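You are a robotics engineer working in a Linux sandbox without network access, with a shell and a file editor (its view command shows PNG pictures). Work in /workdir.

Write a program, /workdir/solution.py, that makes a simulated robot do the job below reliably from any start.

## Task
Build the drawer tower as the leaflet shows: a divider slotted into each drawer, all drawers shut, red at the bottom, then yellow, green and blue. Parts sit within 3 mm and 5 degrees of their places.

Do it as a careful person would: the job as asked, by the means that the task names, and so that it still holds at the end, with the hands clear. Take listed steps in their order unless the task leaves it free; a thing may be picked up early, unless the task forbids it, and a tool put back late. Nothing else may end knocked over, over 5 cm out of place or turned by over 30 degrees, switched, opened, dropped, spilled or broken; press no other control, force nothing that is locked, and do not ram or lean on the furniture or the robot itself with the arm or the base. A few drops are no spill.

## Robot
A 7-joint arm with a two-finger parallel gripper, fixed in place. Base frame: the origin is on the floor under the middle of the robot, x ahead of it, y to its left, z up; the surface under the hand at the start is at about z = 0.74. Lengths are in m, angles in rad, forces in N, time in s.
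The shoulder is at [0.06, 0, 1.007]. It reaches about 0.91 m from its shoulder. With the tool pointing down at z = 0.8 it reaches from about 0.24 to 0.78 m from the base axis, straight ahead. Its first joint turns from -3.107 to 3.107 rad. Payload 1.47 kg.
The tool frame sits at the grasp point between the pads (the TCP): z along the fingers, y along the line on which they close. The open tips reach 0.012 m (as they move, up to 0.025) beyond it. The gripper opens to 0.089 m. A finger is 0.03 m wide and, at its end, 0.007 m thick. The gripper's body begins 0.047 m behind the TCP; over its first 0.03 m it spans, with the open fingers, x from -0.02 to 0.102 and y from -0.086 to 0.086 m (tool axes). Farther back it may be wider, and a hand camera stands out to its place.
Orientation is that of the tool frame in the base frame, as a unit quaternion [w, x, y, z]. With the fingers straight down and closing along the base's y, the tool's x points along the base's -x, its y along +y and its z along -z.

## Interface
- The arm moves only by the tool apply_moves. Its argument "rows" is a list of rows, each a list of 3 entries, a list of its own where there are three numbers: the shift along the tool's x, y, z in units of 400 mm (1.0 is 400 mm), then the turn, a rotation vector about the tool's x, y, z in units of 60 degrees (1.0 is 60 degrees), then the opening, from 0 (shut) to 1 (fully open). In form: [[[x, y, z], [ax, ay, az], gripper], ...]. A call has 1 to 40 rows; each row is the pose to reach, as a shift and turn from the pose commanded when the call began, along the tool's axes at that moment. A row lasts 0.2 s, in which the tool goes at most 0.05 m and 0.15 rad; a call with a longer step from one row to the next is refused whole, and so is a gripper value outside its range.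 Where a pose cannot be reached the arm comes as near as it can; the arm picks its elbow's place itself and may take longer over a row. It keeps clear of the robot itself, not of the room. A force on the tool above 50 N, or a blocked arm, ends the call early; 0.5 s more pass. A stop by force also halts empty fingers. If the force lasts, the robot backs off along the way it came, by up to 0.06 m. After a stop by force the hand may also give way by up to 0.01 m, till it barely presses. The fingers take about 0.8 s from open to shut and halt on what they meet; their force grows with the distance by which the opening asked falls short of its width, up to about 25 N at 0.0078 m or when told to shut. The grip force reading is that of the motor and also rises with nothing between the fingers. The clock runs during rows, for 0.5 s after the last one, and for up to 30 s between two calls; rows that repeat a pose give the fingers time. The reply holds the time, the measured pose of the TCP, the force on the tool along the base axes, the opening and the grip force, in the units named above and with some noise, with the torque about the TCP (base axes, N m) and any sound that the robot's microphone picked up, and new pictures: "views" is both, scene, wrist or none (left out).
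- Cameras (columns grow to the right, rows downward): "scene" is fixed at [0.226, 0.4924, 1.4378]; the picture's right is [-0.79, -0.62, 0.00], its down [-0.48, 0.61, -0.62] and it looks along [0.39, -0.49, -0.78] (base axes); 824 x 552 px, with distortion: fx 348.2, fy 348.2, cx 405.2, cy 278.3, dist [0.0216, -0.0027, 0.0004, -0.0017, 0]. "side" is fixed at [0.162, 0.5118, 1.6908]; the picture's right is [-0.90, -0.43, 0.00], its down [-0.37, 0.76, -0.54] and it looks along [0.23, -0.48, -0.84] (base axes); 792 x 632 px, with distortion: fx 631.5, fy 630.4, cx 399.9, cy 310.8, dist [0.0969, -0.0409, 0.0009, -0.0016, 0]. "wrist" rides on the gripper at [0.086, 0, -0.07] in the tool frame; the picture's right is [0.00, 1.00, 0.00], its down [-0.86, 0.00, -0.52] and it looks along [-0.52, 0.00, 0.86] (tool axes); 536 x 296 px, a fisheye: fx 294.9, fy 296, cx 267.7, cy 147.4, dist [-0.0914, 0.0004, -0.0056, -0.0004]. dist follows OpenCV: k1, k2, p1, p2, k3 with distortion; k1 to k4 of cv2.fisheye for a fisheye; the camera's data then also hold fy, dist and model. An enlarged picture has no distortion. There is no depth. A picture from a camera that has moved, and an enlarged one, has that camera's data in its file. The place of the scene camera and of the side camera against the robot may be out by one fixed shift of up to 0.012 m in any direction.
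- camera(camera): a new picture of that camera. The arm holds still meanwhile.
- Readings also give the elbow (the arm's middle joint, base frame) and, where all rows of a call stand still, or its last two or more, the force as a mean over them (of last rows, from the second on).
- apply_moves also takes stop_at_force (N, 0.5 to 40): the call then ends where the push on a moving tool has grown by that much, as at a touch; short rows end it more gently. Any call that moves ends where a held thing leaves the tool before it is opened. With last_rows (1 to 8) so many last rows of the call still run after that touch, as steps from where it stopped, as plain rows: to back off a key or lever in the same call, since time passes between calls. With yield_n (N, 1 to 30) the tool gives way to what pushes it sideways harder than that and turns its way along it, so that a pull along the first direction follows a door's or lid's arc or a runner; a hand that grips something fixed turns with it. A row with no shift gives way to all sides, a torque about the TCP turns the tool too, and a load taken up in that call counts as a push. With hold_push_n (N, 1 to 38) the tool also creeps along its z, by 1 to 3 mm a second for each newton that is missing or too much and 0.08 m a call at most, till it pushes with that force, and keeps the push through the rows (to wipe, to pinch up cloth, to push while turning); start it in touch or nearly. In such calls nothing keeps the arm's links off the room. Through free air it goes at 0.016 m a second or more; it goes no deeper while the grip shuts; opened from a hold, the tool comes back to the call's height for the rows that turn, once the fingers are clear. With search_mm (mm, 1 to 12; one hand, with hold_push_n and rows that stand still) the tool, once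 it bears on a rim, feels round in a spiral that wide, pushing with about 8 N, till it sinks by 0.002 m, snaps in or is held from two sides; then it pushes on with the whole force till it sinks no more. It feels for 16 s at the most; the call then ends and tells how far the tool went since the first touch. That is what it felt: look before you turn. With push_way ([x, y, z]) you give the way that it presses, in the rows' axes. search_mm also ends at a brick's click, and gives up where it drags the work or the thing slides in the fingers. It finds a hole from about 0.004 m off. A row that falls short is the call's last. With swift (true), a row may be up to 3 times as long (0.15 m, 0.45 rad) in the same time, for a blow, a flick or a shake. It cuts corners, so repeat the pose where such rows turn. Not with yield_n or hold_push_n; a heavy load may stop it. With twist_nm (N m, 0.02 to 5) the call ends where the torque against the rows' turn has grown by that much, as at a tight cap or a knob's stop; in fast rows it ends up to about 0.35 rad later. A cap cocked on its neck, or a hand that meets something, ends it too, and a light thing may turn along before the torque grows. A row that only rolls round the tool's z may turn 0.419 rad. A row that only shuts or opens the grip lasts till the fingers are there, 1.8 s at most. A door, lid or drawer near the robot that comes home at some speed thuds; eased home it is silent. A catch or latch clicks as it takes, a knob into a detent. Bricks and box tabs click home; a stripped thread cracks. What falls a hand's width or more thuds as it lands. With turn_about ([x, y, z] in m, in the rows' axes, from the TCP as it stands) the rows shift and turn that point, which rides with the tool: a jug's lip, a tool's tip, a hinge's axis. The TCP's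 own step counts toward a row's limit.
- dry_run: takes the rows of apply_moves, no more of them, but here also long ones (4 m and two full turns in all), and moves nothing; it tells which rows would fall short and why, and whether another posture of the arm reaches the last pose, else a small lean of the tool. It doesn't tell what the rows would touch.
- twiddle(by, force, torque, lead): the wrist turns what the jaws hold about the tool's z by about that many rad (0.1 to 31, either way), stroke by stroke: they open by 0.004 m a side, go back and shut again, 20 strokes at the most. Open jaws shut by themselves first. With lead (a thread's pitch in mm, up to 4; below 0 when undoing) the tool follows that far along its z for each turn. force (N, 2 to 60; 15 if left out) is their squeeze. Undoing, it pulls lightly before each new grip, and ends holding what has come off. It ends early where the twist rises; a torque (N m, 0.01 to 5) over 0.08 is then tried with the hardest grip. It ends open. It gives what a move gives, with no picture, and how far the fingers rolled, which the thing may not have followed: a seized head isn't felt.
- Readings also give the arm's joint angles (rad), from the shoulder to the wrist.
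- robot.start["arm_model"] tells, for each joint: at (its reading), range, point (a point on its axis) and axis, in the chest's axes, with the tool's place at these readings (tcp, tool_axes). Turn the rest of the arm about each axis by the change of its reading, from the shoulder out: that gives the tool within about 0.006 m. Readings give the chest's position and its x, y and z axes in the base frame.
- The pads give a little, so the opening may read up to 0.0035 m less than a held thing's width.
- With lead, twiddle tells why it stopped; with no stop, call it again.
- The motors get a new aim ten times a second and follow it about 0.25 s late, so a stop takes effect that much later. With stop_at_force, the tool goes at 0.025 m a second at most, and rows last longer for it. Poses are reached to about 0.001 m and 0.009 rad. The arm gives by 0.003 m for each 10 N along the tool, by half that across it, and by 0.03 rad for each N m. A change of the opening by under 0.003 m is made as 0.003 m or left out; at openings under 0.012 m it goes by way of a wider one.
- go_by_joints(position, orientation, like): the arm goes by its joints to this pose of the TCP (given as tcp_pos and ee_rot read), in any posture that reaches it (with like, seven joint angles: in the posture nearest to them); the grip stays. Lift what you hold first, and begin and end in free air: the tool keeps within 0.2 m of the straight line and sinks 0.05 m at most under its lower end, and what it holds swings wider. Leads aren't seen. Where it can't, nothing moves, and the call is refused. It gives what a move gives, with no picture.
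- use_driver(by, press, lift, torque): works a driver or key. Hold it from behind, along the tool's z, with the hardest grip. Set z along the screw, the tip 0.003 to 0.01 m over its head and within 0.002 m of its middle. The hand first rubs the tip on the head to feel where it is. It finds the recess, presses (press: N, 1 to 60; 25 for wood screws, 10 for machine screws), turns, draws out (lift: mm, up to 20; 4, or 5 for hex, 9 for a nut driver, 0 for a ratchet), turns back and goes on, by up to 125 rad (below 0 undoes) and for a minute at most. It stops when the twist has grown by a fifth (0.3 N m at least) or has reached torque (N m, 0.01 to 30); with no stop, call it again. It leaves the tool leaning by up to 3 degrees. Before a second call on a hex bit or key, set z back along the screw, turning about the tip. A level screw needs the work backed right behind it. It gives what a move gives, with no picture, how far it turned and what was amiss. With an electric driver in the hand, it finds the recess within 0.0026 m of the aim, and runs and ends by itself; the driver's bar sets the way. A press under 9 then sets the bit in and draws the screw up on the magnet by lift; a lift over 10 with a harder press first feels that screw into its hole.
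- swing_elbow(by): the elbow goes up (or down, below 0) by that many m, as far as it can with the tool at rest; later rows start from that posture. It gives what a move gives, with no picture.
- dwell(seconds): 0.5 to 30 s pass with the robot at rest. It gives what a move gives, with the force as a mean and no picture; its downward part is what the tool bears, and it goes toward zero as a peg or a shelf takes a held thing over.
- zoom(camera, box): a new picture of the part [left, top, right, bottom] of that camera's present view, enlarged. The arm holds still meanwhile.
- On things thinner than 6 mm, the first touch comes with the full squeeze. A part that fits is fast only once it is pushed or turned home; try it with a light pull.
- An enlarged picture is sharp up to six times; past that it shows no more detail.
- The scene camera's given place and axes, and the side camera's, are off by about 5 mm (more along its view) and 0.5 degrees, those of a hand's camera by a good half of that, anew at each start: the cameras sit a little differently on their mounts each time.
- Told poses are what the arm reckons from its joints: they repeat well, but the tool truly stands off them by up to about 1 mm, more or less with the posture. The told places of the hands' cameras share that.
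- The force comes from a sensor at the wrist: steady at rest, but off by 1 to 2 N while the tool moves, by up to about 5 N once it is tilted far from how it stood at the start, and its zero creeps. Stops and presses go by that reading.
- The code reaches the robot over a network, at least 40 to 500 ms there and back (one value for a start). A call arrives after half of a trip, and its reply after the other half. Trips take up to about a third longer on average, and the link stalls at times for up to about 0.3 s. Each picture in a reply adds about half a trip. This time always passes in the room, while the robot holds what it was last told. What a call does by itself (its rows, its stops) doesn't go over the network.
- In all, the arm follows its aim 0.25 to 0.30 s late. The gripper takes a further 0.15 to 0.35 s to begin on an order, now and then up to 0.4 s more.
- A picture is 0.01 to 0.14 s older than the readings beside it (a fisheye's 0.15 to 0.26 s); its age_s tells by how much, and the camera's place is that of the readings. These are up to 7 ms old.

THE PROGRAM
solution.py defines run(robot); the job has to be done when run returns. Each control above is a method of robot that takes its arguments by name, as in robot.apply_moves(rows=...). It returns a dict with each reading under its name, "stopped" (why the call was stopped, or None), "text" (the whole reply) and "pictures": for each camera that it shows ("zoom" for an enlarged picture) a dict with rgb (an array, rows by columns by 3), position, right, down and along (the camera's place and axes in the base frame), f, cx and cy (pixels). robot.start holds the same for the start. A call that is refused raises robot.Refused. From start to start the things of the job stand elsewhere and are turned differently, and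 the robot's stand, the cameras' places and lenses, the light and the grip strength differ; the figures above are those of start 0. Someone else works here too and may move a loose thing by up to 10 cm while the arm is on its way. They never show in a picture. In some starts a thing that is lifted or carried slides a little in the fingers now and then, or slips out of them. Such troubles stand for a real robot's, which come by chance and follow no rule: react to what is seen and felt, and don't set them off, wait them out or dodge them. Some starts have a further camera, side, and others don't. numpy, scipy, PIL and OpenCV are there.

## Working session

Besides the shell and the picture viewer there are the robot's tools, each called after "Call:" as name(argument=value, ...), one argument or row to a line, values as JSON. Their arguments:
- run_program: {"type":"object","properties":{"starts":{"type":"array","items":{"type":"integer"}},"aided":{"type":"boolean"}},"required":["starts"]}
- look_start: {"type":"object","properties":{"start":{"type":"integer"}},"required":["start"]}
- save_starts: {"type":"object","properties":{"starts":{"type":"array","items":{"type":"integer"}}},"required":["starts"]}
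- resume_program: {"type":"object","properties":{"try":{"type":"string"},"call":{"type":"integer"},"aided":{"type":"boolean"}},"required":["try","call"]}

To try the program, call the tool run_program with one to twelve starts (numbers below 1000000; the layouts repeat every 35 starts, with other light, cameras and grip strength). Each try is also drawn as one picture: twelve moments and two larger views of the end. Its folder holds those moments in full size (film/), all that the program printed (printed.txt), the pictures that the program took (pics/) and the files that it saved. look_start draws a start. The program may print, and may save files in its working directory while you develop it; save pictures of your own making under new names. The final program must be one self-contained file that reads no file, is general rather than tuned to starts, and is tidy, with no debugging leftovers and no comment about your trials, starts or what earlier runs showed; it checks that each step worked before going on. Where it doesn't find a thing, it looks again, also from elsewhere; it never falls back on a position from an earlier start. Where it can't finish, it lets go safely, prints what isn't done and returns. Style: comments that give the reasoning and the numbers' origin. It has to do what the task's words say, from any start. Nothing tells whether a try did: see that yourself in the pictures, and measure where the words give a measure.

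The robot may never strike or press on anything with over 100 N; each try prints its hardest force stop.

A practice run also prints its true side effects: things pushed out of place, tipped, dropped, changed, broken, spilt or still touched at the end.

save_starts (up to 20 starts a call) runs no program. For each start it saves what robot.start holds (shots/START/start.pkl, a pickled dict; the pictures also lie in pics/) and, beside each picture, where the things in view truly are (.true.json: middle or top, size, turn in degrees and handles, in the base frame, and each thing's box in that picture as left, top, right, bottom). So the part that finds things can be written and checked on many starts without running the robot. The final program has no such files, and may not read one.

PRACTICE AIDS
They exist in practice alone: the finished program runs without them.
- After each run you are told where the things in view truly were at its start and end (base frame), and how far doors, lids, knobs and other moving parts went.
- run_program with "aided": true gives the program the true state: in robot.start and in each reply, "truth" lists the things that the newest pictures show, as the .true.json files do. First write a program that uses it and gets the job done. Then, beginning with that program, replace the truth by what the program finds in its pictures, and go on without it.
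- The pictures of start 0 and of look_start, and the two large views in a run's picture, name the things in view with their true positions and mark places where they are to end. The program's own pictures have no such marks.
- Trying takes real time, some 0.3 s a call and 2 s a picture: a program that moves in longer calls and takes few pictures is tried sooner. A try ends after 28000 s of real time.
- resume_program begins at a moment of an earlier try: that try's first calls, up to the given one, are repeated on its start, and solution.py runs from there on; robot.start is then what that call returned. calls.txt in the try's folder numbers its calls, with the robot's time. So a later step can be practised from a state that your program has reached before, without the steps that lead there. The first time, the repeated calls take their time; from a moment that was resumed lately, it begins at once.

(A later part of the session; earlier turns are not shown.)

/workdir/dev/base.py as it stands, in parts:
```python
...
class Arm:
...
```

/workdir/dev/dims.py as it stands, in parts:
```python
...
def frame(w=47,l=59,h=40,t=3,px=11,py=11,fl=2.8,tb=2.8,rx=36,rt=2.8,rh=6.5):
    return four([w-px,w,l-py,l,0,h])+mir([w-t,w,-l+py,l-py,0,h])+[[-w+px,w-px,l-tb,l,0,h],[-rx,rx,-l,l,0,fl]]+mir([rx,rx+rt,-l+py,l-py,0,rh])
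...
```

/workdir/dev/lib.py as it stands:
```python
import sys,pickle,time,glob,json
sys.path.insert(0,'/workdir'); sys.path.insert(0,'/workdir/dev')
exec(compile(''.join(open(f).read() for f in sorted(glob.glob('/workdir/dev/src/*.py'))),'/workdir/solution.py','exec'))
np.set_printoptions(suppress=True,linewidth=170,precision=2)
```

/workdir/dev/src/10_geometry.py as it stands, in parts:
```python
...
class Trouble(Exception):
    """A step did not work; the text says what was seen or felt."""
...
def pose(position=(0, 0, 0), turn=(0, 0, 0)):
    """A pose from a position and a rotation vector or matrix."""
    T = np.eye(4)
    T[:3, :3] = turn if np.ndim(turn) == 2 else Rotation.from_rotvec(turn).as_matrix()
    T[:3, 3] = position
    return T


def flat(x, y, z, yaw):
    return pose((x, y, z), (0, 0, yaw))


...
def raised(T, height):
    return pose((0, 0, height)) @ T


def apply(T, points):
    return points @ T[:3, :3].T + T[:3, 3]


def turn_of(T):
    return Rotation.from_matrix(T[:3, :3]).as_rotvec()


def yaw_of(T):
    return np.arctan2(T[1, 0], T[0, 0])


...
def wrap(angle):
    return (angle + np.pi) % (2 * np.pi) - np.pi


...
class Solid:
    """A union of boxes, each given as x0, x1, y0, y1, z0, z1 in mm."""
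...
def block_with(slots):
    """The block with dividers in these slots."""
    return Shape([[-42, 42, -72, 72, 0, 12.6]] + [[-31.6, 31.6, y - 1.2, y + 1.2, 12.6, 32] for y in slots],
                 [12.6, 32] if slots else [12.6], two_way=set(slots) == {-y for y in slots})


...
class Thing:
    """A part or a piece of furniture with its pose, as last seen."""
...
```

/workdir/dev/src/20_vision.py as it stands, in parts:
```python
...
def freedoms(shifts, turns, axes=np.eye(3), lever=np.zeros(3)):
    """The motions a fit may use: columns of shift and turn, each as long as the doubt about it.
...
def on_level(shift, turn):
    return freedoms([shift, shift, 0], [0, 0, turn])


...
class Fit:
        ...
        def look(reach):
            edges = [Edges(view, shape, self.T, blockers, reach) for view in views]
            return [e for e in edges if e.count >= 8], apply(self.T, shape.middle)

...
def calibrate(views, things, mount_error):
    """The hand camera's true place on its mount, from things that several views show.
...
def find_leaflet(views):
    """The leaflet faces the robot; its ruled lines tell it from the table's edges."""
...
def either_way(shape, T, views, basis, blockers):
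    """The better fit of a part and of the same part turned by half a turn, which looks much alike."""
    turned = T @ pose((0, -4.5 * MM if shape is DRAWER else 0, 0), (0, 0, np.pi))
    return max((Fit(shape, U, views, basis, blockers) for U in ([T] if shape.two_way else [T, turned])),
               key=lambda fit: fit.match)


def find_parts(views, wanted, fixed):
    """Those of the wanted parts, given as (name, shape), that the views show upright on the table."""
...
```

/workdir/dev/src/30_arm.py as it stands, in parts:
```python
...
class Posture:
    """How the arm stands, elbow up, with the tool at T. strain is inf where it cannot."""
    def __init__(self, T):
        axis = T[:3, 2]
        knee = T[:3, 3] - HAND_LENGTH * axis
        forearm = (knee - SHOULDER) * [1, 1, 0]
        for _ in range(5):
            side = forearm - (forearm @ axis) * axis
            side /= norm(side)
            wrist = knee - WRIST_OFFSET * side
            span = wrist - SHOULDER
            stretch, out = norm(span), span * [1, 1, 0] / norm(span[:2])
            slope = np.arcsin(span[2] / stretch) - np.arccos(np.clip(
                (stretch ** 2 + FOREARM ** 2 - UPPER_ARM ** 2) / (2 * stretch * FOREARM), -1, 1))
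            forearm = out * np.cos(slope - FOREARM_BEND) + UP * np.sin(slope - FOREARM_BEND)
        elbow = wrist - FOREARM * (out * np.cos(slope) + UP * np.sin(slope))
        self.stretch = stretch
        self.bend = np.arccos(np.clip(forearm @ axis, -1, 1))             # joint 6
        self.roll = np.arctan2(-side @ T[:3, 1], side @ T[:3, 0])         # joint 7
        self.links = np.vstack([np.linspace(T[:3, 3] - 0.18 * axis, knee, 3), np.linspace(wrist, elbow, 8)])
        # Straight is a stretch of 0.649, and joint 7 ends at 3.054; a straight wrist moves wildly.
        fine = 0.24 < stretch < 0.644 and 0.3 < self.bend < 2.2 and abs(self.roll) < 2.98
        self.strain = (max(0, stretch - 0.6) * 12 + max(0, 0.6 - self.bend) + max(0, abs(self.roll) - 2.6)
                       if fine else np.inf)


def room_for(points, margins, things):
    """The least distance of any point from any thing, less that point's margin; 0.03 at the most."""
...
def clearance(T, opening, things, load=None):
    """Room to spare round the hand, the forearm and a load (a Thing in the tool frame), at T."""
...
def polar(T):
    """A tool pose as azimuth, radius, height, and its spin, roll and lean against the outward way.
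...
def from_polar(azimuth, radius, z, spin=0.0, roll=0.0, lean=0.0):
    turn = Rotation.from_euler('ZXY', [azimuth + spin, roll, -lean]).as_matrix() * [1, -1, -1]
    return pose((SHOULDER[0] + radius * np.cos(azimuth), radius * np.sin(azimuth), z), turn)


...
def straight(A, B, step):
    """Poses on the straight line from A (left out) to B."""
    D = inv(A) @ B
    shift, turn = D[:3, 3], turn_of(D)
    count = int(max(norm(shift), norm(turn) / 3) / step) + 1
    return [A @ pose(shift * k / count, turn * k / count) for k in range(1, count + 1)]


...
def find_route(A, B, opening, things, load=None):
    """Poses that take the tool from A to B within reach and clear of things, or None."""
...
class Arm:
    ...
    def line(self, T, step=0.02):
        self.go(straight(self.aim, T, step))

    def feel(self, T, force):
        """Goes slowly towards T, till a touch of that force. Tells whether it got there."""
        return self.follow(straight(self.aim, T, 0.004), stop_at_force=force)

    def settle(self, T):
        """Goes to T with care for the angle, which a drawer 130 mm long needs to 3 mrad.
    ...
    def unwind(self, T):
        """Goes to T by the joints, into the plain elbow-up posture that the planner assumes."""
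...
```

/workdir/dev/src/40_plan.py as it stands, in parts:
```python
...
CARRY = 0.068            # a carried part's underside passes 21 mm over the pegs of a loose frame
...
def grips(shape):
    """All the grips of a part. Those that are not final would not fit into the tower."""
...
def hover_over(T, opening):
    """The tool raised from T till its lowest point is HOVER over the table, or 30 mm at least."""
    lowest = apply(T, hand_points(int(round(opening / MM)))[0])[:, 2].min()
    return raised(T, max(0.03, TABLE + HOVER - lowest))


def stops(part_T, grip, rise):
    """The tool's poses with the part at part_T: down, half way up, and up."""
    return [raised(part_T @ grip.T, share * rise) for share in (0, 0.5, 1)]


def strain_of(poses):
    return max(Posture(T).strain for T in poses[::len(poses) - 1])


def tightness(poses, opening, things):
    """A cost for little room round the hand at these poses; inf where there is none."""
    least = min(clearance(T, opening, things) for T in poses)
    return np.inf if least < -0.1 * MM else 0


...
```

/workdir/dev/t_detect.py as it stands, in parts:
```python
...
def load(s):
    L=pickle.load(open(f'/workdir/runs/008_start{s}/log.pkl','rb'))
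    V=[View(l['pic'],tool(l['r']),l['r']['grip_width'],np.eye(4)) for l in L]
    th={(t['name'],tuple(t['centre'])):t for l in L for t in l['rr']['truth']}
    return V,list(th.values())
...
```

```bash
cd /workdir && python3 - <<'E'
s=open('dev/src/40_plan.py').read()
a=s.index("def tightness(")
s=s[:a]+'''def roomy(poses, opening, things):
    return all(clearance(T, opening, things) > -0.1 * MM for T in poses)


def cheapest(options, check):
    """The first of the (cost, option) pairs, by cost, that passes a costly check."""
    for cost, option in sorted((pair for pair in options if pair[0] < np.inf), key=lambda pair: pair[0]):
        if check(*option):
            return cost, option
    return np.inf, None


class Goal:
    """Where a part belongs: on which base, and at which poses it is lowered into that."""

    def __init__(self, name, base):
        self.name, self.base, self.out = name, base, 0
        # The offset of its place from the base's origin; how far above that the base begins
        # (pegs, posts or walls); and how far above it the part clears all of the tower.
        if name == 'divider':
            self.shape, offset, mouth, rise = DIVIDER, (0, 0.5, 2.9), 30.1, 53
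        elif name.endswith('drawer'):
            # Lowered 10 mm out, a drawer has to pass between the two front posts only.
            self.shape, offset, mouth, rise, self.out = DRAWER, (0, 0, 3), 37, 56, 10 * MM
        else:
            self.shape = FRAME if name == 'frame' else COVER
            offset, mouth, rise = (0, 0, 12 if base.shape is PLATE else 40), 7, 22
        self.offset, self.mouth, self.rise = pose(np.array(offset) * MM), mouth * MM, rise * MM

    @property
    def home(self):
        return self.base.T @ self.offset

    @property
    def seats(self):
        T = self.home @ pose((0, -self.out, 0))
        return [T, T @ flat(0, 0, 0, np.pi)] if self.shape.two_way else [T]

    def options(self):
        """The cost of each way to hold the part at the tower, with its grip and seat."""
        return [(grip.cost + strain_of(stops(seat, grip, self.rise)), (grip, seat))
                for grip in grips(self.shape) if grip.final for seat in self.seats]

    def best(self, things):
        return cheapest(self.options(), lambda grip, seat: roomy(stops(seat, grip, self.rise), grip.opening, things))


def plan_direct(T, goal, things):
    """The best way to take a part from T to its goal in one go: cost, (grip, seat)."""
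    options = [(cost + strain_of(stops(T, grip, CARRY)), (grip, seat)) for cost, (grip, seat) in goal.options()]
    return cheapest(options, lambda grip, seat: roomy(
        stops(T, grip, CARRY) + stops(seat, grip, goal.rise), grip.opening, things))


def usable_grips(part, things):
    """The grips by which a part can be lifted from where it is, as (cost, grip), the best first."""
    options = sorted(((grip.cost + strain_of(stops(part.T, grip, CARRY)), grip) for grip in grips(part.shape)),
                     key=lambda pair: pair[0])
    return ((cost, grip) for cost, grip in options
            if cost < np.inf and roomy(stops(part.T, grip, CARRY), grip.opening, things))


def parking_places(shape, ground, things):
    """Poses for a part on the ground (a polygon known to be table) that look free of things."""
    low, high = ground.min(0), ground.max(0)
    for x, y in itertools.product(np.arange(low[0], high[0], 0.025), np.arange(low[1], high[1], 0.025)):
        middle = np.array([[x, y, TABLE + 5 * MM]])
        if (cv2.pointPolygonTest(ground, (float(x), float(y)), False) >= 0
                and 0.3 < norm(middle[0, :2] - SHOULDER[:2]) < 0.72
                and room_for(middle, np.full(1, shape.size[:2].min() / 2), things) > 0.015):
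            for yaw in np.arange(0, 2 * np.pi, np.pi / 6):
                yield flat(x, y, TABLE, yaw) @ pose(-shape.middle * [1, 1, 0])


def plan_parking(part, holds, things, keep_out, ground, goal=None):
    """A free place for a part, and one of the holds (cost, grip) that gets it there: cost, (grip, place).

    With a goal, the part has to be easy to take on from there.
    """
    if goal is not None:
        least, way = goal.best(things)
        if way is None:
            return np.inf, None
    options = []
    for place in parking_places(part.shape, ground, things + keep_out):
        distance, angle = gap(part.T, place)
        cost = distance + 0.05 * angle + (0 if goal is None else Posture(place @ way[0].T).strain)
        options += [(cost + own + Posture(place @ grip.T).strain, (grip, place))
                    for own, grip in holds if cost < np.inf]

    def works(grip, place):
        poses, points = stops(place, grip, CARRY), apply(place, part.shape.surface)
        return (room_for(points, np.zeros(len(points)), things + keep_out) > 0.015
                and strain_of(poses) < np.inf and roomy(poses, grip.opening, things)
                and (goal is None or plan_direct(place, goal, things)[0] < least + 0.4))

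    return cheapest(options, works)
'''
open('dev/src/40_plan.py','w').write(s)
E
cat > dev/src/50_job.py <<'E'

# ---------------------------------------------------------------- the job

STEPS = [name for colour in ('red', 'yellow', 'green', 'blue')
         for name in ('frame', colour + ' drawer', 'divider')] + ['cover']

# The survey goes out along an arc with the camera looking straight down (it is set 0.54 rad to the
# fingers), high over the leaflet, and back along an inner arc for what the fingers hid.
STATIONS = ([from_polar(azimuth, 0.51, 1.14, lean=0.54) for azimuth in (-0.8, -0.4, 0, 0.4, 0.8)]
            + [from_polar(azimuth, 0.37, 1.06, spin, lean=0.25) for azimuth, spin in ((0.7, 0.6), (0, 0), (-0.7, -0.6))])

# The room that the hand needs round the tower, most of it in front; no part is parked there.
TOWER_YARD = Solid([[-85, 85, -135, 85, 0, 50]])

# Where to try next, in mm sideways, when a part lands on an edge instead of going in.
NUDGES = [(0, 0), (0, 0), (0.7, 0), (-0.7, 0), (0, 0), (1.4, 0), (-1.4, 0), (0, 1.2), (0, -1.2),
          (2.1, 0), (-2.1, 0), (2.8, 0), (-2.8, 0)]


class Job:
    def __init__(self, robot):
        self.arm = Arm(robot)
        self.leaflet = None
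        self.tower = []                  # the plate, and the parts built onto it
        self.loose = []                  # the parts on the table, and the dividers' block
        self.slots = BLOCK_SLOTS         # the slots that still hold a divider
        self.load = None                 # the part in the hand, posed in the tool frame
        self.grip = None
        self.ground = None

    # -- what is where

    def things(self, *but):
        return [thing for thing in [self.leaflet, *self.tower, *self.loose] if thing and thing not in but]

    @property
    def to_do(self):
        return STEPS[max(0, len(self.tower) - 1):]

    @property
    def block(self):
        return next((thing for thing in self.loose if thing.name == 'block'), None)

    def goal(self, name):
        wanted = (DRAWER,) if name == 'divider' else (FRAME, PLATE)
        return Goal(name, [thing for thing in self.tower if thing.shape in wanted][-1])

    def wanted(self):
        shapes = {'frame': FRAME, 'cover': COVER}
        return ([(name, shapes.get(name, DRAWER)) for name in self.to_do if name != 'divider']
                + [('block', block_with(self.slots))] + ([] if self.tower else [('plate', PLATE)]))

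    def sweep(self, stations):
        views = []
        for T in stations:
            self.travel(T)
            views.append(self.arm.look())
        return views

    def first_survey(self):
        arm = self.arm
        arm.grip(FULL_OPENING)
        arm.line(raised(arm.aim, max(0, 1.12 - arm.aim[2, 3])), 0.04)
        arm.unwind(STATIONS[0])
        views = self.sweep(STATIONS)
        self.leaflet = find_leaflet(views)
        self.loose = find_parts(views, self.wanted(), [self.leaflet])
        arm.mount_error = calibrate(views, self.loose, arm.mount_error)

        # Close views from all sides settle the camera's place for the distance it will work at.
        part = min(self.loose, key=lambda thing: norm(thing.middle[:2] - [0.48, 0]))
        azimuth, radius = polar(pose(part.middle))[:2]
        close = [from_polar(azimuth, radius, z, spin) for spin, z in ((-2.2, 0.9), (-0.75, 0.86), (0.75, 0.9), (2.2, 0.86))]
        close = self.sweep([T for T in close if Posture(T).strain < np.inf
                            and clearance(T, FULL_OPENING, self.things()) > 0.02])
        self.loose = find_parts(views, self.wanted(), [self.leaflet])
        arm.mount_error = calibrate(views + close, self.loose, arm.mount_error)
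        self.ground = cv2.convexHull(np.float32([thing.middle[:2] for thing in self.loose]))[:, 0]

    def survey(self):
        """Looks over the whole table again, since something is not where it was."""
        self.arm.grip(FULL_OPENING)
        stations = STATIONS if polar(self.arm.aim)[0] < 0 else STATIONS[4::-1] + STATIONS[:4:-1]
        views = self.sweep(stations)
        if len(self.tower) == 1:
            self.tower = []
        self.loose = find_parts(views, self.wanted(), [self.leaflet, *self.tower])

    def choose_front(self):
        """The plate is the same either way round; the front goes where drawers are easiest to put in."""
        plate = next((thing for thing in self.loose if thing.name == 'plate'), None)
        if plate is None:
            raise Trouble('the foot plate is not to be seen')
        self.loose.remove(plate)

        def trouble_with(T):
            goals = [Goal('drawer', Thing('frame', FRAME, raised(T, z * MM))) for z in (12, 132)]
            return (sum(goal.best([self.leaflet])[0] for goal in goals)
                    + 0.3 * min(1, goals[0].best(self.things())[0]))

        plate.T = min((plate.T, plate.T @ flat(0, 0, 0, np.pi)), key=trouble_with)
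        self.tower = [plate]

    # -- moving about

    def travel(self, T, *but):
        route = find_route(self.arm.aim, T, self.arm.opening, self.things(*but), self.load)
        if route is None:
            raise Trouble('no clear way for the arm')
        self.arm.go(route)

    def holds(self):
        return self.load is not None and abs(self.arm.width - self.grip.width) < 1.5 * MM

    def look_at(self, *things):
        return self.arm.look(np.vstack([apply(thing.T, thing.shape.hull * 1.1) for thing in things]))

    def held(self):
        """The part in the hand, posed in the base frame."""
        return Thing(self.load.name, self.load.shape, self.arm.tool @ self.load.T)

    def measure_load(self, view):
        """The pads fix the part across themselves; along them it may have slid or turned."""
        if not self.holds():
            raise Trouble(f'the {self.load.name} is no longer between the fingers')
        if self.load.shape is DIVIDER:
            return
        for slack in (1, 4):
            part, tool = self.held(), self.arm.tool
            basis = freedoms(np.array([2 * slack, 0.7, 2 * slack]) * MM, [0.015, 0.04 * slack, 0.015],
                             tool[:3, :3], part.middle - apply(tool, 0.014 * UP))
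            fit = Fit(part.shape, part.T, [view], basis, self.things())
            if fit.match > 0.45:
                self.load.T = inv(tool) @ fit.T
                return
        raise Trouble(f'the {self.load.name} does not look as it should in the fingers')

    # -- picking and putting down

    def candidates(self, name):
        """The parts of that name, each with the other things that are in its way."""
        if name != 'divider':
            return [(part, self.things(part)) for part in self.loose if part.name == name]
        block = self.block
        return [(Thing(name, DIVIDER, block.T @ pose((0, y * MM, 4 * MM))),
                 self.things(block) + [Thing('block', block_with(tuple(s for s in self.slots if s != y)), block.T)])
                for y in (self.slots if block else ())]

    def pick(self, part, grip):
        arm = self.arm
        seen = self.block if part.shape is DIVIDER else part
        within = inv(seen.T) @ part.T
        arm.grip(grip.opening)
        self.travel(hover_over(part.T @ grip.T, grip.opening))
        view = self.look_at(seen)
        fit = either_way(seen.shape, seen.T, [view], on_level(4 * MM, 0.04), self.things(seen))
        if fit.match < 0.4 or gap(fit.T, seen.T)[1] > 1:
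            raise Trouble(f'the {seen.name} is not where it was')
        seen.T = fit.T
        part.T = seen.T @ within
        at = part.T @ grip.T
        arm.line(raised(at, part.shape.size[2]))
        if not arm.feel(at, 5):
            arm.line(hover_over(at, grip.opening))
            raise Trouble(f'the fingers met something on their way to the {part.name}')
        arm.grip(0)
        self.load, self.grip = Thing(part.name, part.shape, inv(arm.tool) @ part.T), grip
        if not self.holds():
            self.let_go()
            raise Trouble(f'the fingers did not close on the {part.name}')
        self.load.T[1, 3] = inv(grip.T)[1, 3]          # closing has centred it between the pads
        arm.opening_held = grip.width
        if part.shape is DIVIDER:
            self.slots = tuple(y for y in self.slots if abs(y * MM - within[1, 3]) > MM)
            seen.shape = block_with(self.slots)
        else:
            self.loose.remove(part)
        arm.go(straight(at, raised(at, 0.012), 0.004) + straight(raised(at, 0.012), raised(at, CARRY), 0.015))
        self.measure_load(self.look_at(self.held()))

    def let_go(self):
        self.arm.grip(self.grip.opening)
        self.load = None
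        self.arm.line(raised(self.arm.aim, 0.045), 0.01)

    def park(self, place):
        """Stands the part in the hand on the table."""
        self.travel(raised(place, CARRY) @ inv(self.load.T))
        self.measure_load(self.look_at(self.held()))
        at = place @ inv(self.load.T)
        self.arm.line(raised(at, 0.05))
        self.arm.feel(raised(at, -MM), 3)
        part = self.held()
        if part.T[2, 3] > TABLE + 4 * MM:
            self.arm.line(raised(at, CARRY))
            raise Trouble(f'something stands where the {part.name} was to be put down')
        self.loose.append(Thing(part.name, part.shape, flat(*part.T[:2, 3], TABLE, yaw_of(part.T))))
        self.let_go()

    def shift(self, part, goal=None, away_from=None):
        """Moves a part to a free place, from which it is easy to take to its goal if it has one."""
        things = self.things(part)
        keep_out = [Thing('', TOWER_YARD, thing.T) for thing in (self.tower[0], away_from) if thing]
        holds = list(itertools.islice(usable_grips(part, things), 5))
        way = plan_parking(part, holds, things, keep_out, self.ground, goal)[1]
        if way is not None:
            self.pick(part, way[0])
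            self.park(way[1])
        return way is not None

    def fetch(self, goal):
        """Gets the next part into the hand, by way of the table where need be; gives its seat."""
        for _ in range(5):
            plans = []
            for part, things in self.candidates(goal.name):
                cost, way = plan_direct(part.T, goal, things)
                # Parts near the tower go first, which makes room there.
                plans.append((cost + 2 * norm(part.middle - apply(self.tower[0].T, np.array([0, -0.1, 0]))),
                              cost, part, way))
            if not plans:
                raise Trouble(f'no {goal.name} is to be seen')
            _, cost, part, way = min(plans, key=lambda plan: plan[0])
            least, ideal = goal.best([self.leaflet, *self.tower])
            if ideal is None:
                break
            if cost > least + 0.55 and part.shape is not DIVIDER and self.shift(part, goal):
                continue
            if way is not None:
                self.pick(part, way[0])
                return way[1]
            if not self.make_room(part, goal, *ideal):
                break
        raise Trouble(f'no way to take the {goal.name} to the tower')

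    def make_room(self, part, goal, grip, seat):
        """Moves aside a loose part that is in the hand's way, at the tower or at this part."""
        needs = [(stops(seat, grip, goal.rise), grip)]
        needs += [(stops(part.T, hold, CARRY), hold)
                  for _, hold in itertools.islice(usable_grips(part, [self.leaflet, *self.tower]), 3)]
        return any(self.shift(other, away_from=part)
                   for poses, hold in needs for other in list(self.loose)
                   if other not in (part, self.block) and not roomy(poses, hold.opening, [other]))

    # -- building in

    def measure_both(self, goal):
        """Measures the part in the hand and its base in one picture, so that most errors cancel."""
        base = goal.base
        view = self.look_at(self.held(), base)
        self.measure_load(view)
        fit = Fit(base.shape, base.T, [view], on_level(1.5 * MM, 0.012), self.things(base) + [self.held()])
        if fit.match > 0.4 and fit.seen > 0.08:
            base.T = fit.T
        return fit

    def build_in(self, goal, seat):
        arm = self.arm
        within = inv(goal.base.T) @ seat

        def tool_at(height, aside=(0, 0)):
            return goal.base.T @ pose((aside[0] * MM, aside[1] * MM, height)) @ within @ inv(self.load.T)

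        self.travel(tool_at(goal.rise))
        self.measure_both(goal)
        for aside in NUDGES:
            arm.settle(tool_at(goal.mouth + 4 * MM, aside))
            if aside == (0, 0):
                self.measure_both(goal)
                arm.settle(tool_at(goal.mouth + 3 * MM))
            arm.feel(tool_at(-MM, aside), 3)
            if not self.holds():
                raise Trouble(f'the {goal.name} is no longer between the fingers')
            if arm.tool[2, 3] < tool_at(1.5 * MM)[2, 3]:
                break
        else:
            arm.line(tool_at(goal.rise))
            raise Trouble(f'the {goal.name} does not go into its place')
        self.measure_both(goal)
        if goal.out:
            arm.settle(tool_at(0.3 * MM))
            arm.feel(tool_at(0.3 * MM, (0, goal.out / MM - 0.4)), 3)
        part = self.held()
        self.let_go()
        part.T = goal.home
        fit = Fit(part.shape, part.T, [self.look_at(part)], freedoms([2 * MM] * 3, [0.03] * 3), self.things())
        print(goal.name, round(fit.match, 2), np.round((inv(goal.home) @ fit.T)[:3, 3] / MM, 1), np.round(turn_of(inv(goal.home) @ fit.T) * 1e3))
        self.tower.append(part)

    def recover(self):
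        self.arm.grip(0.03)
        self.load = None
        self.arm.line(raised(self.arm.aim, 0.05))
        self.survey()

    def build(self):
        self.first_survey()
        troubles = 0
        while self.to_do and troubles < 3:
            try:
                if not self.tower:
                    self.choose_front()
                goal = self.goal(self.to_do[0])
                self.build_in(goal, self.fetch(goal))
            except Trouble as trouble:
                print('Trouble:', trouble)
                troubles += 1
                self.recover()
        self.travel(STATIONS[6])


def run(robot):
    Job(robot).build()
E
sed -i 's/        arm.opening_held = grip.width\n//' dev/src/50_job.py; sed -i '/opening_held/d' dev/src/50_job.py
cat > dev/t_plan.py <<'E'
from lib import *
import os
SH={'weighted':('plate',PLATE),'tier':('frame',FRAME),'stacking':(None,DRAWER),'cover':('cover',COVER),'block':('block',block_with(BLOCK_SLOTS))}
def layout(s):
    th={}
    for f in glob.glob(f'shots/{s}/pics/*.true.json'):
        for t in json.load(open(f))['things']: th[(t['name'],tuple(t['centre']))]=t
    if os.path.exists(f'runs/008_start{s}'):
        for l in pickle.load(open(f'runs/008_start{s}/log.pkl','rb')):
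            for t in l['rr']['truth']:
                if ('leaf' in t['name'] or 'block' in t['name']) and not any(k[0]==t['name'] for k in th): th[(t['name'],0)]=t
    out=[]; leaf=None
    for t in th.values():
        T=flat(*t['centre'][:2],TABLE,np.radians(t['yaw']))
        if 'leaf' in t['name']: leaf=Thing('leaflet',EASEL,T@pose((0,-.0965,0))@LEAFLET_LEAN)
        for k,(n,sh) in SH.items():
            if k in t['name']:
                if sh is DRAWER: T=T@pose((0,.0117,0)); n=t['name'].split()[0]+' drawer'
                if not any(norm(o.T[:2,3]-T[:2,3])<.01 for o in out): out.append(Thing(n,sh,T))
    return out,leaf
class FA:
    aim=STATIONS[6]; opening=.02
    def go(s,r): s.aim=r[-1]; s.rows=len(r)
class J(Job):
    def __init__(s,loose,leaf):
        s.arm=FA(); s.leaflet=leaf; s.tower=[]; s.loose=loose; s.slots=BLOCK_SLOTS; s.load=None; s.log=[]
        s.ground=cv2.convexHull(np.float32([t.middle[:2] for t in loose]))[:,0]
    def pick(s,part,grip):
        s.arm.opening=grip.opening; s.travel(hover_over(part.T@grip.T,grip.opening)); s.arm.aim=raised(part.T@grip.T,CARRY); s.arm.opening=0
        s.load=Thing(part.name,part.shape,inv(grip.T)); s.grip=grip
        if part.shape is DIVIDER:
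            y=(inv(s.block.T)@part.T)[1,3]; s.slots=tuple(k for k in s.slots if abs(k*MM-y)>MM); s.block.shape=block_with(s.slots)
        else: s.loose.remove(part)
        s.log.append(f"{part.name[:3]}{'' if grip.final else '*'}({polar(part.T@grip.T)[5]:.2f},{Posture(part.T@grip.T).stretch:.2f}){'!' if grip.cost-polar(part.T@grip.T)[5]**2>.55 else ''}")
    def park(s,place):
        s.travel(raised(place,CARRY)@inv(s.load.T)); s.loose.append(Thing(s.load.name,s.load.shape,place)); s.load=None; s.log.append('PARK')
    def build_in(s,goal,seat):
        s.travel(raised(seat,goal.rise)@inv(s.load.T)); s.log[-1]+='%.2f'%Posture(s.arm.aim).stretch; s.arm.aim=raised(seat@s.grip.T,.045); s.tower.append(Thing(goal.name,goal.shape,goal.home)); s.load=None
for n in map(int,sys.argv[1:]):
    loose,leaf=layout(n); t0=time.time()
    if leaf is None: leaf=Thing('leaflet',EASEL,flat(max(t.T[0,3] for t in loose if abs(t.T[1,3])<.3)+.1,0,TABLE,-np.pi/2)@LEAFLET_LEAN)
    if not any(t.name=='block' for t in loose): b=[t for t in loose if 'blue' in t.name][0]; loose.append(Thing('block',block_with(BLOCK_SLOTS),flat(b.T[0,3]+.02,b.T[1,3]-.15,TABLE,-1.5)))
    j=J(loose,leaf); k=len(loose)
    try:
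        j.choose_front()
        while j.to_do: g=j.goal(j.to_do[0]); j.build_in(g,j.fetch(g))
    except Trouble as e: j.log.append('FAIL '+str(e))
    print(n,k,f'{time.time()-t0:.0f}s front {np.degrees(wrap(yaw_of(j.tower[0].T)+np.pi/2)):.0f}',' '.join(j.log),flush=True)
E
export OMP_NUM_THREADS=1 OPENBLAS_NUM_THREADS=1; (python3 dev/t_plan.py $(seq 0 9) > /tmp/a.txt 2>&1 &  python3 dev/t_plan.py $(seq 10 19) > /tmp/b.txt 2>&1; wait); cat /tmp/a.txt /tmp/b.txt
```

```text
0 11 6s front -65 fra(-0.00,0.57)0.43 red(-0.15,0.60)0.46 div(-0.00,0.45)0.47 fra(-0.15,0.39)0.53 yel(-0.15,0.28)0.47 div(-0.00,0.43)0.48 fra(0.15,0.30)0.43 gre(-0.00,0.43)0.47 div(-0.00,0.41)0.49 fra(-0.00,0.49)0.46 blu(-0.15,0.32)0.49 div(-0.00,0.38)0.51 cov(0.15,0.58)0.52
1 11 11s front -126 fra(0.00,0.44)0.36 red(-0.00,0.41)0.39 div(0.15,0.51)0.36 fra(-0.15,0.32)0.34 yel(-0.30,0.25)0.35 div(-0.00,0.45)0.34 fra(-0.00,0.56)0.31 gre(-0.15,0.40)0.38 div(-0.00,0.43)0.36 fra(-0.00,0.44)0.33 blu(-0.15,0.29)0.40 div(-0.00,0.41)0.38 cov(0.30,0.60)0.43
2 11 10s front -26 fra(0.00,0.54)0.56 red*(0.15,0.63) PARK red(-0.00,0.58)0.50 div(-0.00,0.59)0.58 fra(-0.00,0.37)0.57 yel(-0.15,0.38)0.54 div(0.15,0.59)0.57 fra(0.00,0.47)0.58 gre(0.00,0.55)0.52 div(-0.00,0.56)0.60 fra(0.15,0.58) PARK fra(0.15,0.56)0.58 blu(-0.00,0.45)0.53 div(0.15,0.51)0.60 cov*(0.60,0.62) PARK cov(0.15,0.57)0.57
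3 11 11s front -133 fra(0.00,0.45)0.44 red(-0.00,0.45)0.47 div(-0.00,0.46)0.41 fra(-0.00,0.56)0.38 yel*(0.30,0.30) PARK yel(0.15,0.25)0.52 div(-0.00,0.44)0.42 fra(0.15,0.30)0.43 gre(-0.15,0.38)0.46 div(-0.00,0.41)0.43 fra(-0.00,0.41)0.41 blu(-0.15,0.32)0.48 div(0.15,0.41)0.42 cov*(0.15,0.59) PARK cov(0.15,0.58)0.42
4 11 1s front 5 fra(0.15,0.44)0.57 FAIL no way to take the red drawer to the tower
5 11 5s front 21 fra(-0.00,0.40)0.50 red(0.30,0.60) PARK red(-0.00,0.59)0.44 div(-0.00,0.48)0.52 fra(-0.00,0.51)0.54 yel(-0.15,0.32)0.48 div(-0.00,0.51)0.53 fra(-0.00,0.50)0.55 gre(-0.00,0.46)0.46 div(-0.00,0.45)0.54 fra(-0.00,0.57)0.53 blu(-0.15,0.35)0.51 div(-0.00,0.54)0.56 cov(0.30,0.61)0.48
6 11 8s front -27 fra(-0.15,0.36)0.53 red(-0.00,0.51)0.43 div(-0.00,0.54)0.51 fra(-0.00,0.58)0.49 yel(-0.15,0.31)0.48 div(-0.00,0.52)0.52 fra(-0.00,0.48)0.50 gre(-0.00,0.48)0.45 div(-0.00,0.51)0.53 fra(-0.00,0.58)0.52 blu(-0.00,0.44)0.47 div(-0.00,0.49)0.55 cov*(0.30,0.61) PARK cov(0.15,0.58)0.51
7 11 5s front -10 fra(-0.00,0.47)0.40 red(-0.15,0.51)0.36 div(-0.00,0.46)0.41 fra(-0.15,0.28)0.46 yel(-0.00,0.25)0.34 div(-0.00,0.49)0.42 fra(0.00,0.42)0.43 gre(-0.15,0.40)0.39 div(-0.00,0.44)0.43 fra(-0.00,0.58)0.44 blu(-0.15,0.30)0.41 div(-0.00,0.41)0.45 cov(0.30,0.57)0.37
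8 11 11s front -11 fra(-0.00,0.54)0.45 red*(0.45,0.64) PARK red(0.00,0.52)0.38 div(-0.00,0.55)0.46 fra(0.15,0.60)0.53 yel(-0.15,0.41)0.42 div(-0.00,0.58)0.47 fra(-0.00,0.51)0.47 gre(0.00,0.57)0.40 div(0.15,0.58)0.49 fra(-0.15,0.59)0.53 blu(0.00,0.47)0.42 div(0.15,0.61)0.51 cov*(0.45,0.63) PARK cov(-0.00,0.59)0.50
9 11 6s front 16 fra(-0.15,0.39)0.57 red(0.15,0.59)0.47 div(0.15,0.59)0.57 fra(-0.00,0.55)0.57 yel(-0.15,0.39)0.55 div(0.15,0.57)0.58 fra(-0.00,0.45)0.58 gre(0.00,0.51)0.52 div(0.15,0.62)0.59 fra(0.15,0.59)0.59 blu(-0.00,0.45)0.54 FAIL no way to take the divider to the tower
10 11 7s front 57 fra(0.00,0.51)0.50 gre*(-0.00,0.46) PARK red(0.00,0.43)0.42 div(-0.00,0.43)0.47 fra(-0.15,0.34)0.48 yel*(-0.15,0.35) PARK yel(-0.00,0.50)0.43 div(-0.00,0.42)0.48 fra(0.00,0.58)0.52 gre(-0.00,0.49)0.44 div(-0.00,0.41)0.49 fra(0.00,0.44)0.53 blu(-0.15,0.29)0.48 div(-0.00,0.41)0.51 cov(0.15,0.59)0.54
11 11 7s front 122 fra(-0.00,0.45)0.32 red(0.15,0.50)0.39 div(0.15,0.56)0.33 fra(0.00,0.42)0.33 yel(-0.15,0.35)0.34 div(-0.00,0.57)0.31 fra(0.15,0.32)0.32 gre(-0.00,0.50)0.38 div(-0.00,0.55)0.33 fra(-0.00,0.58)0.36 blu(-0.00,0.44)0.40 div(0.15,0.59)0.32 cov(0.60,0.62)0.27
12 11 7s front -15 fra(-0.00,0.45)0.43 red(-0.15,0.45)0.37 div(-0.00,0.41)0.41 fra(0.15,0.29)0.40 yel(-0.00,0.26)0.34 div(-0.00,0.39)0.42 fra(-0.00,0.48)0.41 gre(-0.00,0.46)0.36 div(-0.00,0.38)0.44 fra(0.15,0.59)0.42 blu(-0.15,0.26)0.41 div(-0.15,0.40)0.44 cov(-0.00,0.58)0.45
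13 11 11s front -142 fra(0.00,0.40)0.36 red(0.00,0.53)0.39 div(0.15,0.58)0.37 fra(-0.00,0.57)0.30 yel(-0.15,0.36)0.38 div(-0.00,0.59)0.35 fra(-0.00,0.59)0.32 gre(-0.00,0.45)0.42 div(-0.00,0.58)0.36 fra(-0.00,0.43)0.40 blu(0.00,0.40)0.44 div(-0.00,0.56)0.38 cov*(0.60,0.63) PARK cov(-0.00,0.59)0.39
14 11 5s front -14 fra(-0.00,0.40)0.54 red(0.00,0.53)0.48 div(-0.00,0.52)0.56 fra(-0.00,0.45)0.55 yel(-0.15,0.34)0.52 div(-0.00,0.50)0.57 fra(0.15,0.53)0.52 gre(-0.00,0.48)0.50 div(-0.00,0.47)0.58 fra(-0.00,0.47)0.57 blu(-0.15,0.41)0.55 div(-0.00,0.44)0.59 cov(0.45,0.62)0.48
15 11 7s front -8 fra(-0.15,0.28)0.46 red(-0.15,0.57)0.37 div(-0.00,0.52)0.42 fra(-0.00,0.40)0.42 yel(-0.15,0.26)0.38 div(-0.00,0.50)0.43 fra(-0.15,0.32)0.48 gre(-0.15,0.42)0.40 div(-0.00,0.48)0.45 fra(-0.15,0.59)0.49 blu(-0.15,0.37)0.42 div(-0.00,0.46)0.46 cov(0.30,0.62)0.38
16 11 10s front -10 fra(-0.15,0.34)0.49 yel*(-0.15,0.28) PARK red(-0.15,0.52)0.40 div(-0.00,0.40)0.45 fra(0.00,0.48)0.45 yel(-0.15,0.29)0.41 div(-0.00,0.44)0.46 fra(-0.00,0.46)0.52 gre(-0.00,0.44)0.39 div(-0.00,0.47)0.47 fra(-0.00,0.44)0.47 blu(-0.15,0.33)0.45 div(-0.00,0.50)0.49 cov(0.60,0.60) PARK cov(-0.00,0.59)0.49
17 11 7s front 13 fra(0.00,0.42)0.43 red(-0.15,0.42)0.38 div(-0.00,0.41)0.43 fra(-0.15,0.30)0.48 yel*(-0.15,0.27) PARK yel(-0.00,0.41)0.35 div(-0.00,0.45)0.44 fra(-0.00,0.41)0.43 gre(-0.15,0.39)0.41 div(-0.00,0.48)0.45 fra(0.00,0.53)0.46 blu(0.15,0.39)0.35 div(-0.00,0.52)0.47 cov(0.30,0.57)0.39
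18 11 9s front -12 fra(-0.15,0.41)0.59 red(0.00,0.54)0.47 div(-0.00,0.58)0.56 fra(0.00,0.54)0.56 yel(-0.15,0.37)0.52 div(0.15,0.57)0.57 fra(0.00,0.49)0.56 gre(0.00,0.49)0.49 div(-0.00,0.56)0.58 fra(0.15,0.57)0.63 blu(-0.15,0.42)0.54 div(-0.00,0.54)0.59 cov*(0.45,0.60) PARK cov(-0.00,0.59)0.59
19 11 7s front -2 fra(-0.00,0.39)0.58 red(0.00,0.53)0.49 div(-0.00,0.55)0.57 fra(-0.00,0.49)0.57 yel(-0.15,0.33)0.53 div(-0.00,0.53)0.58 fra(-0.00,0.58)0.58 gre(0.00,0.51)0.51 div(-0.00,0.52)0.59 fra(0.45,0.61) PARK fra(0.00,0.54)0.60 blu(-0.15,0.39)0.56 div(-0.15,0.54)0.60 cov(0.45,0.62)0.49
```

```bash
cd /workdir && cat > dev/t_p2.py <<'E'
import sys; sys.argv=sys.argv[:1]
from t_plan import *
loose,leaf=layout(4); print([(t.name,t.T[:2,3].round(3),round(np.degrees(yaw_of(t.T)))) for t in loose+[leaf]])
j=J(loose,leaf); j.choose_front(); g=j.goal('frame'); j.build_in(g,j.fetch(g)); g=j.goal('red drawer')
red=[t for t in loose if 'red' in t.name][0]
print(g.best([leaf,*j.tower])[0],g.best(j.things())[0])
for gr in grips(DRAWER):
    st=stops(red.T,gr,CARRY); 
    if strain_of(st)<np.inf: print(gr.final,gr.T[:3,3]*1e3,polar(st[0])[3:],round(Posture(st[0]).stretch,3),round(Posture(st[0]).bend,2),[(t.name,round(clearance(st[0],gr.opening,[t])*1e3,1)) for t in j.things(red) if clearance(st[0],gr.opening,[t])<0])
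loose,leaf=layout(9); print([(t.name,t.T[:2,3].round(3),round(np.degrees(yaw_of(t.T)))) for t in loose+[leaf] if t])
E
python3 dev/t_p2.py
```

```text
Traceback (most recent call last):
  File "/workdir/dev/t_p2.py", line 3, in <module>
    loose,leaf=layout(4); print([(t.name,t.T[:2,3].round(3),round(np.degrees(yaw_of(t.T)))) for t in loose+[leaf]])
                                  ^^^^^^
AttributeError: 'NoneType' object has no attribute 'name'
```

```bash
cd /workdir && python3 - <<'E'
s=open('dev/t_plan.py').read()
s=s.replace("    return out,leaf\n","""    if leaf is None and os.path.exists(f'runs/008_start{s}'):
        import t_detect; leaf=find_leaflet(t_detect.load(s)[0][:6])
    return out,leaf
""")
open('dev/t_plan.py','w').write(s)
E
python3 dev/t_plan.py 2 4 5 8; python3 dev/t_p2.py
```

```text
2 11 11s front -26 fra(0.00,0.54)0.56 red*(0.15,0.63) PARK red(-0.00,0.58)0.50 div(-0.00,0.59)0.58 fra(-0.00,0.37)0.57 yel(-0.15,0.38)0.54 div(0.15,0.59)0.57 fra(0.00,0.47)0.58 gre(0.00,0.55)0.52 div(-0.00,0.56)0.60 fra(0.15,0.58) PARK fra(0.15,0.56)0.58 blu(-0.00,0.45)0.53 div(0.15,0.51)0.60 cov*(0.60,0.62) PARK cov(0.15,0.57)0.57
4 11 1s front 5 fra(0.15,0.44)0.57 FAIL no way to take the red drawer to the tower
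5 11 6s front 21 fra(-0.00,0.40)0.50 red(0.30,0.60) PARK red(-0.00,0.59)0.44 div(-0.00,0.48)0.52 fra(-0.00,0.51)0.54 yel(-0.15,0.32)0.48 div(-0.00,0.51)0.53 fra(-0.00,0.50)0.55 gre(-0.00,0.46)0.46 div(-0.00,0.45)0.54 fra(-0.00,0.57)0.53 blu(-0.15,0.35)0.51 div(-0.00,0.54)0.56 cov(0.30,0.61)0.48
8 11 8s front -11 fra(-0.00,0.54)0.45 red*(0.45,0.64) PARK red(0.00,0.52)0.38 div(-0.00,0.55)0.46 fra(0.15,0.60)0.53 yel(-0.15,0.41)0.42 div(-0.00,0.58)0.47 fra(-0.00,0.51)0.47 gre(0.00,0.57)0.40 div(0.15,0.58)0.49 fra(-0.15,0.59)0.53 blu(0.00,0.47)0.42 div(0.15,0.61)0.51 cov*(0.45,0.63) PARK cov(-0.00,0.59)0.50
[('plate', array([0.74, 0.08]), -85), ('frame', array([0.55, 0.1 ]), -20), ('red drawer', array([ 0.86, -0.2 ]), -84), ('frame', array([0.7 , 0.22]), -101), ('yellow drawer', array([ 0.59, -0.05]), 87), ('frame', array([0.56, 0.37]), 135), ('green drawer', array([ 0.76, -0.06]), 102), ('frame', array([0.71, 0.47]), -179), ('blue drawer', array([ 0.65, -0.2 ]), -109), ('cover', array([ 0.83, -0.41]), -90), ('block', array([ 0.56, -0.34]), -80), ('leaflet', array([0.9 , 0.19]), -83)]
0 0
True [ -0.   -85.32  31.08] [0.38 0.   0.3 ] 0.607 0.72 []
True [ -0.   -87.94  31.75] [ 0.38 -0.    0.45] 0.58 0.47 []
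True [ -0.   -90.02  31.84] [0.38 0.   0.6 ] 0.562 0.3 []
True [  0.   -85.32  31.08] [-2.76 -0.   -0.3 ] 0.607 0.72 []
True [  0.   -87.94  31.75] [-2.76  0.   -0.45] 0.58 0.47 [('blue drawer', np.float64(-1.7))]
True [  0.   -90.02  31.84] [-2.76  0.   -0.6 ] 0.562 0.3 [('blue drawer', np.float64(-5.4))]
False [-33.85 -35.14  36.37] [0.32 0.   0.3 ] 0.641 0.9 []
False [-33.85 -36.81  35.02] [ 0.32 -0.    0.45] 0.612 0.57 []
False [-33.85 -38.47  34.66] [0.32 0.   0.6 ] 0.592 0.34 []
False [-33.85 -35.14  36.37] [-2.82  0.   -0.3 ] 0.641 0.9 []
False [-33.85 -36.81  35.02] [-2.82  0.   -0.45] 0.612 0.57 [('blue drawer', np.float64(-2.9))]
False [-33.85 -38.47  34.66] [-2.82 -0.   -0.6 ] 0.592 0.34 [('blue drawer', np.float64(-7.4))]
False [ 33.85 -36.81  35.02] [ 0.4  -0.    0.45] 0.639 0.73 []
False [ 33.85 -38.47  34.66] [0.4 0.  0.6] 0.617 0.47 []
False [ 33.85 -39.86  34.12] [0.4  0.   0.75] 0.604 0.33 []
False [ 33.85 -40.55  32.95] [0.4 0.  0.9] 0.596 0.32 []
False [ 33.85 -36.81  35.02] [-2.74  0.   -0.45] 0.639 0.73 []
False [ 33.85 -38.47  34.66] [-2.74 -0.   -0.6 ] 0.617 0.47 [('blue drawer', np.float64(-2.3))]
False [ 33.85 -39.86  34.12] [-2.74 -0.   -0.75] 0.604 0.33 [('leaflet', np.float64(-6.0)), ('plate', np.float64(-6.0)), ('frame', np.float64(-6.0)), ('frame', np.float64(-6.0)), ('yellow drawer', np.float64(-6.0)), ('frame', np.float64(-6.0)), ('green drawer', np.float64(-6.0)), ('frame', np.float64(-6.0)), ('blue drawer', np.float64(-8.8)), ('cover', np.float64(-6.0)), ('block', np.float64(-6.0))]
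False [ 33.85 -40.55  32.95] [-2.74  0.   -0.9 ] 0.596 0.32 [('leaflet', np.float64(-23.4)), ('plate', np.float64(-23.4)), ('frame', np.float64(-23.4)), ('frame', np.float64(-23.4)), ('yellow drawer', np.float64(-23.4)), ('frame', np.float64(-23.4)), ('green drawer', np.float64(-23.4)), ('frame', np.float64(-23.4)), ('blue drawer', np.float64(-23.4)), ('cover', np.float64(-23.4)), ('block', np.float64(-23.4))]
[('plate', array([ 0.71, -0.09]), -74), ('frame', array([ 0.49, -0.06]), 92), ('red drawer', array([ 0.73, -0.36]), -86), ('frame', array([0.63, 0.1 ]), 177), ('yellow drawer', array([ 0.52, -0.21]), -85), ('frame', array([0.54, 0.27]), -25), ('green drawer', array([ 0.68, -0.22]), -94), ('frame', array([0.72, 0.25]), -166), ('blue drawer', array([ 0.55, -0.34]), -97), ('cover', array([ 0.73, -0.51]), -102)]
```

```bash
cd /workdir && cat > dev/t_p2.py <<'E'
import sys; sys.argv=sys.argv[:1]
from t_plan import *
loose,leaf=layout(4)
j=J(loose,leaf); j.choose_front(); g=j.goal('frame'); j.build_in(g,j.fetch(g)); g=j.goal('red drawer')
red=[t for t in loose if 'red' in t.name][0]
print(plan_direct(red.T,g,j.things(red)), list(usable_grips(red,j.things(red)))[:3])
for gr in grips(DRAWER)[:7]:
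    for T in stops(red.T,gr,CARRY): print(round(Posture(T).stretch,3),round(Posture(T).bend,2),round(clearance(T,gr.opening,j.things(red)),4),end=' | ')
    print()
E
python3 dev/t_p2.py
```

```text
(inf, None) [(np.float64(0.19543623608503294), <lib.Grip object at 0x7f3de3152520>), (np.float64(0.33253427461550106), <lib.Grip object at 0x7f3dfc06c3b0>), (np.float64(0.3845592791129021), <lib.Grip object at 0x7f3de2d08730>)]
0.747 1.66 0.0019 | 0.749 1.7 0.03 | 0.752 1.75 0.03 | 
0.712 1.52 0.0041 | 0.714 1.56 0.03 | 0.717 1.61 0.03 | 
0.677 1.37 0.0064 | 0.679 1.42 0.03 | 0.682 1.47 0.03 | 
0.641 1.06 0.0041 | 0.641 1.12 0.03 | 0.644 1.2 0.03 | 
0.607 0.72 0.0019 | 0.607 0.77 0.03 | 0.609 0.83 0.03 | 
0.58 0.47 0.0018 | 0.578 0.52 0.03 | 0.578 0.58 0.03 | 
0.562 0.3 0.0017 | 0.558 0.34 0.03 | 0.556 0.38 0.03 | 
```

```bash
cd /workdir && python3 - <<'E'
s=open('dev/src/50_job.py').read()
s=s.replace("""        keep_out = [Thing('', TOWER_YARD, thing.T) for thing in (self.tower[0], away_from) if thing]
""","""        keep_out = [Thing('', TOWER_YARD, thing.T) for thing in (self.tower[0], away_from)] if away_from else []
""")
s=s.replace("""        self.ground = cv2.convexHull(np.float32([thing.middle[:2] for thing in self.loose]))[:, 0]
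""","""        self.ground = ground_under(self.loose)
""")
open('dev/src/50_job.py','w').write(s)
s=open('dev/src/40_plan.py').read()
s=s.replace('''def parking_places(''','''def ground_under(things):
    """A polygon that is surely table: it spans the inner halves of the parts that stand there."""
    points = np.vstack([apply(thing.T, (thing.shape.hull + thing.shape.middle) / 2) for thing in things])
    return cv2.convexHull(np.float32(points[:, :2]))[:, 0]


def parking_places(''')
open('dev/src/40_plan.py','w').write(s)
s=open('dev/src/30_arm.py').read()
s=s.replace("0.3 < self.bend < 2.2","0.2 < self.bend < 2.2").replace("max(0, 0.6 - self.bend)","max(0, 0.5 - self.bend)")
open('dev/src/30_arm.py','w').write(s)
s=open('dev/t_plan.py').read()
s=s.replace("cv2.convexHull(np.float32([t.middle[:2] for t in loose]))[:,0]","ground_under(loose)").replace("+.1,0,TABLE","+.12,0.1,TABLE")
open('dev/t_plan.py','w').write(s)
E
cat > dev/hook.py <<'E'


# ======== DEV HOOK ========
import pickle as _pk, time as _tm, traceback as _tb, sys as _sys
np.set_printoptions(suppress=True, linewidth=200, precision=1)
_L = dict(f=None, views=[], n=0, calls=0, job=None)
def _log(*a):
    print(*a, file=_L['f'], flush=True)
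def _d(A, B):
    D = inv(A) @ B
    return np.r_[D[:3, 3], turn_of(D)] * 1e3
_print = print
def print(*a, **k):
    if 'file' in k: return _print(*a, **k)
    _log('PRINT', *a)
    if _L.get('echo'): _print(*a)
_follow = Arm.follow
def _f(self, poses, **o):
    T = poses[-1]; ok = _follow(self, poses, **o); r = self.reading
    _log(f"  t={r['clock']:.0f} {_sys._getframe(1).f_code.co_name}/{_sys._getframe(2).f_code.co_name} n={len(poses)} z={r['tcp_pos'][2]:.4f} err", np.r_[self.tool[:3,3]-T[:3,3], turn_of(self.tool@inv(T))]*1e3, 'F', r['ft_force'], 'w', r['grip_width'], 'j3 %.2f j6 %.2f j7 %.2f'%tuple(r['joint angles'][i] for i in (2,5,6)), (r['stopped'] or '')[:90], r.get('sound') or '')
    return ok
Arm.follow = _f
_look = Arm.look
def _lk(self, points=None):
    v = _look(self, points); v.id = _L['n']; _L['n'] += 1; v.fits = []; j = _L['job']
    v.rec = dict(id=v.id, jpg=cv2.imencode('.png', v.rgb)[1], f=v.f, centre=v.centre, told=v.told, tool=v.tool, width=self.width, M=self.mount_error, fits=v.fits,
                 things=[(t.name, t.shape.boxes, t.T.copy()) for t in j.things()], load=j.load and (j.load.name, j.load.T.copy()), by=_sys._getframe(2).f_code.co_name)
    _L['views'].append(v.rec); return v
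Arm.look = _lk
_fit = Fit.__init__
def _ft(self, shape, T, views, basis, *a, **k):
    _fit(self, shape, T, views, basis, *a, **k); fr = _sys._getframe(1); st = []
    while fr: st.append(fr.f_code.co_name); fr = fr.f_back
    if not {'find_parts', 'calibrate', 'find_leaflet', 'find_fallen'} & set(st):
        nm = {id(FRAME): 'frame', id(DRAWER): 'drawer', id(DIVIDER): 'divider', id(COVER): 'cover', id(PLATE): 'plate'}.get(id(shape), 'block')
        _log(f"    fit v{[v.id for v in views]} {[s for s in st[1:] if s[0]!='<' and s!='either_way'][0]} {nm} m={self.match:.2f} seen={self.seen:.2f} f={views[-1].f:.0f} d", _d(T, self.T))
        for v in views: v.fits.append((nm, shape.boxes, T, self.T, self.match))
Fit.__init__ = _ft
def _wrap(name):
    fn = getattr(Job, name)
    def w(self, *a, **k):
        _log('>', name, *[getattr(x, 'name', '') for x in a], *[('grip', x.T[:3,3]*1e3, round(polar(x.T)[5],2)) for x in a if isinstance(x, Grip)], f'cpu {_tm.process_time():.0f}')
        r = fn(self, *a, **k)
        if 'survey' in name: _log('  M', _d(np.eye(4), self.arm.mount_error), [(t.name, np.round(t.middle[:2]*1e3,1).tolist(), round(float(np.degrees(yaw_of(t.T))),1)) for t in self.things()])
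        return r
    setattr(Job, name, w)
for _n in ('first_survey', 'survey', 'pick', 'park', 'build_in', 'recover', 'make_room', 'shift'):
    if hasattr(Job, _n): _wrap(_n)
_init = Job.__init__
def _i(self, robot): _L['job'] = self; _init(self, robot)
Job.__init__ = _i
_run = run
def run(robot):
    _L.update(f=open('log.txt', 'w'), views=[], n=0)
    try: _run(robot)
    except Exception: _log(_tb.format_exc()); _print(_tb.format_exc()[-600:])
    finally:
        _pk.dump(_L['views'], open('views.pkl', 'wb')); j = _L['job']; _log('END', len(j.tower), 'clock', j.arm.reading['clock'], f'cpu {_tm.process_time():.0f}')
E
cat > build.sh <<'E'
#!/bin/bash
cd /workdir; if [ "$1" = final ]; then cat dev/src/*.py > solution.py; else cat dev/src/*.py dev/hook.py > solution.py; fi; python3 -m py_compile solution.py && wc -l solution.py
E
chmod +x build.sh; ./build.sh; python3 dev/t_plan.py 4 9
```

```text
1404 solution.py
4 11 9s front 5 fra(0.15,0.44)0.57 red(0.30,0.61)0.44 div(-0.00,0.56)0.61 fra(0.15,0.55)0.57 yel*(0.00,0.50) PARK yel(-0.00,0.51)0.53 div(-0.00,0.54)0.62 fra(0.15,0.60)0.58 gre*(0.30,0.60) PARK gre(-0.30,0.56)0.62 div(-0.00,0.51)0.63 fra(0.45,0.61) PARK fra(0.15,0.58)0.59 blu(0.00,0.47)0.56 div(-0.00,0.49)0.64 FAIL no way to take the cover to the tower
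9 11 4s front 16 fra(-0.15,0.39)0.57 red(0.15,0.59)0.47 div(0.15,0.59)0.57 fra(-0.00,0.55)0.57 yel(-0.00,0.36)0.51 div(0.15,0.57)0.58 fra(-0.00,0.45)0.58 gre(0.00,0.51)0.52 div(0.15,0.62)0.59 fra(0.15,0.59)0.59 blu(-0.00,0.45)0.54 FAIL no way to take the divider to the tower
```

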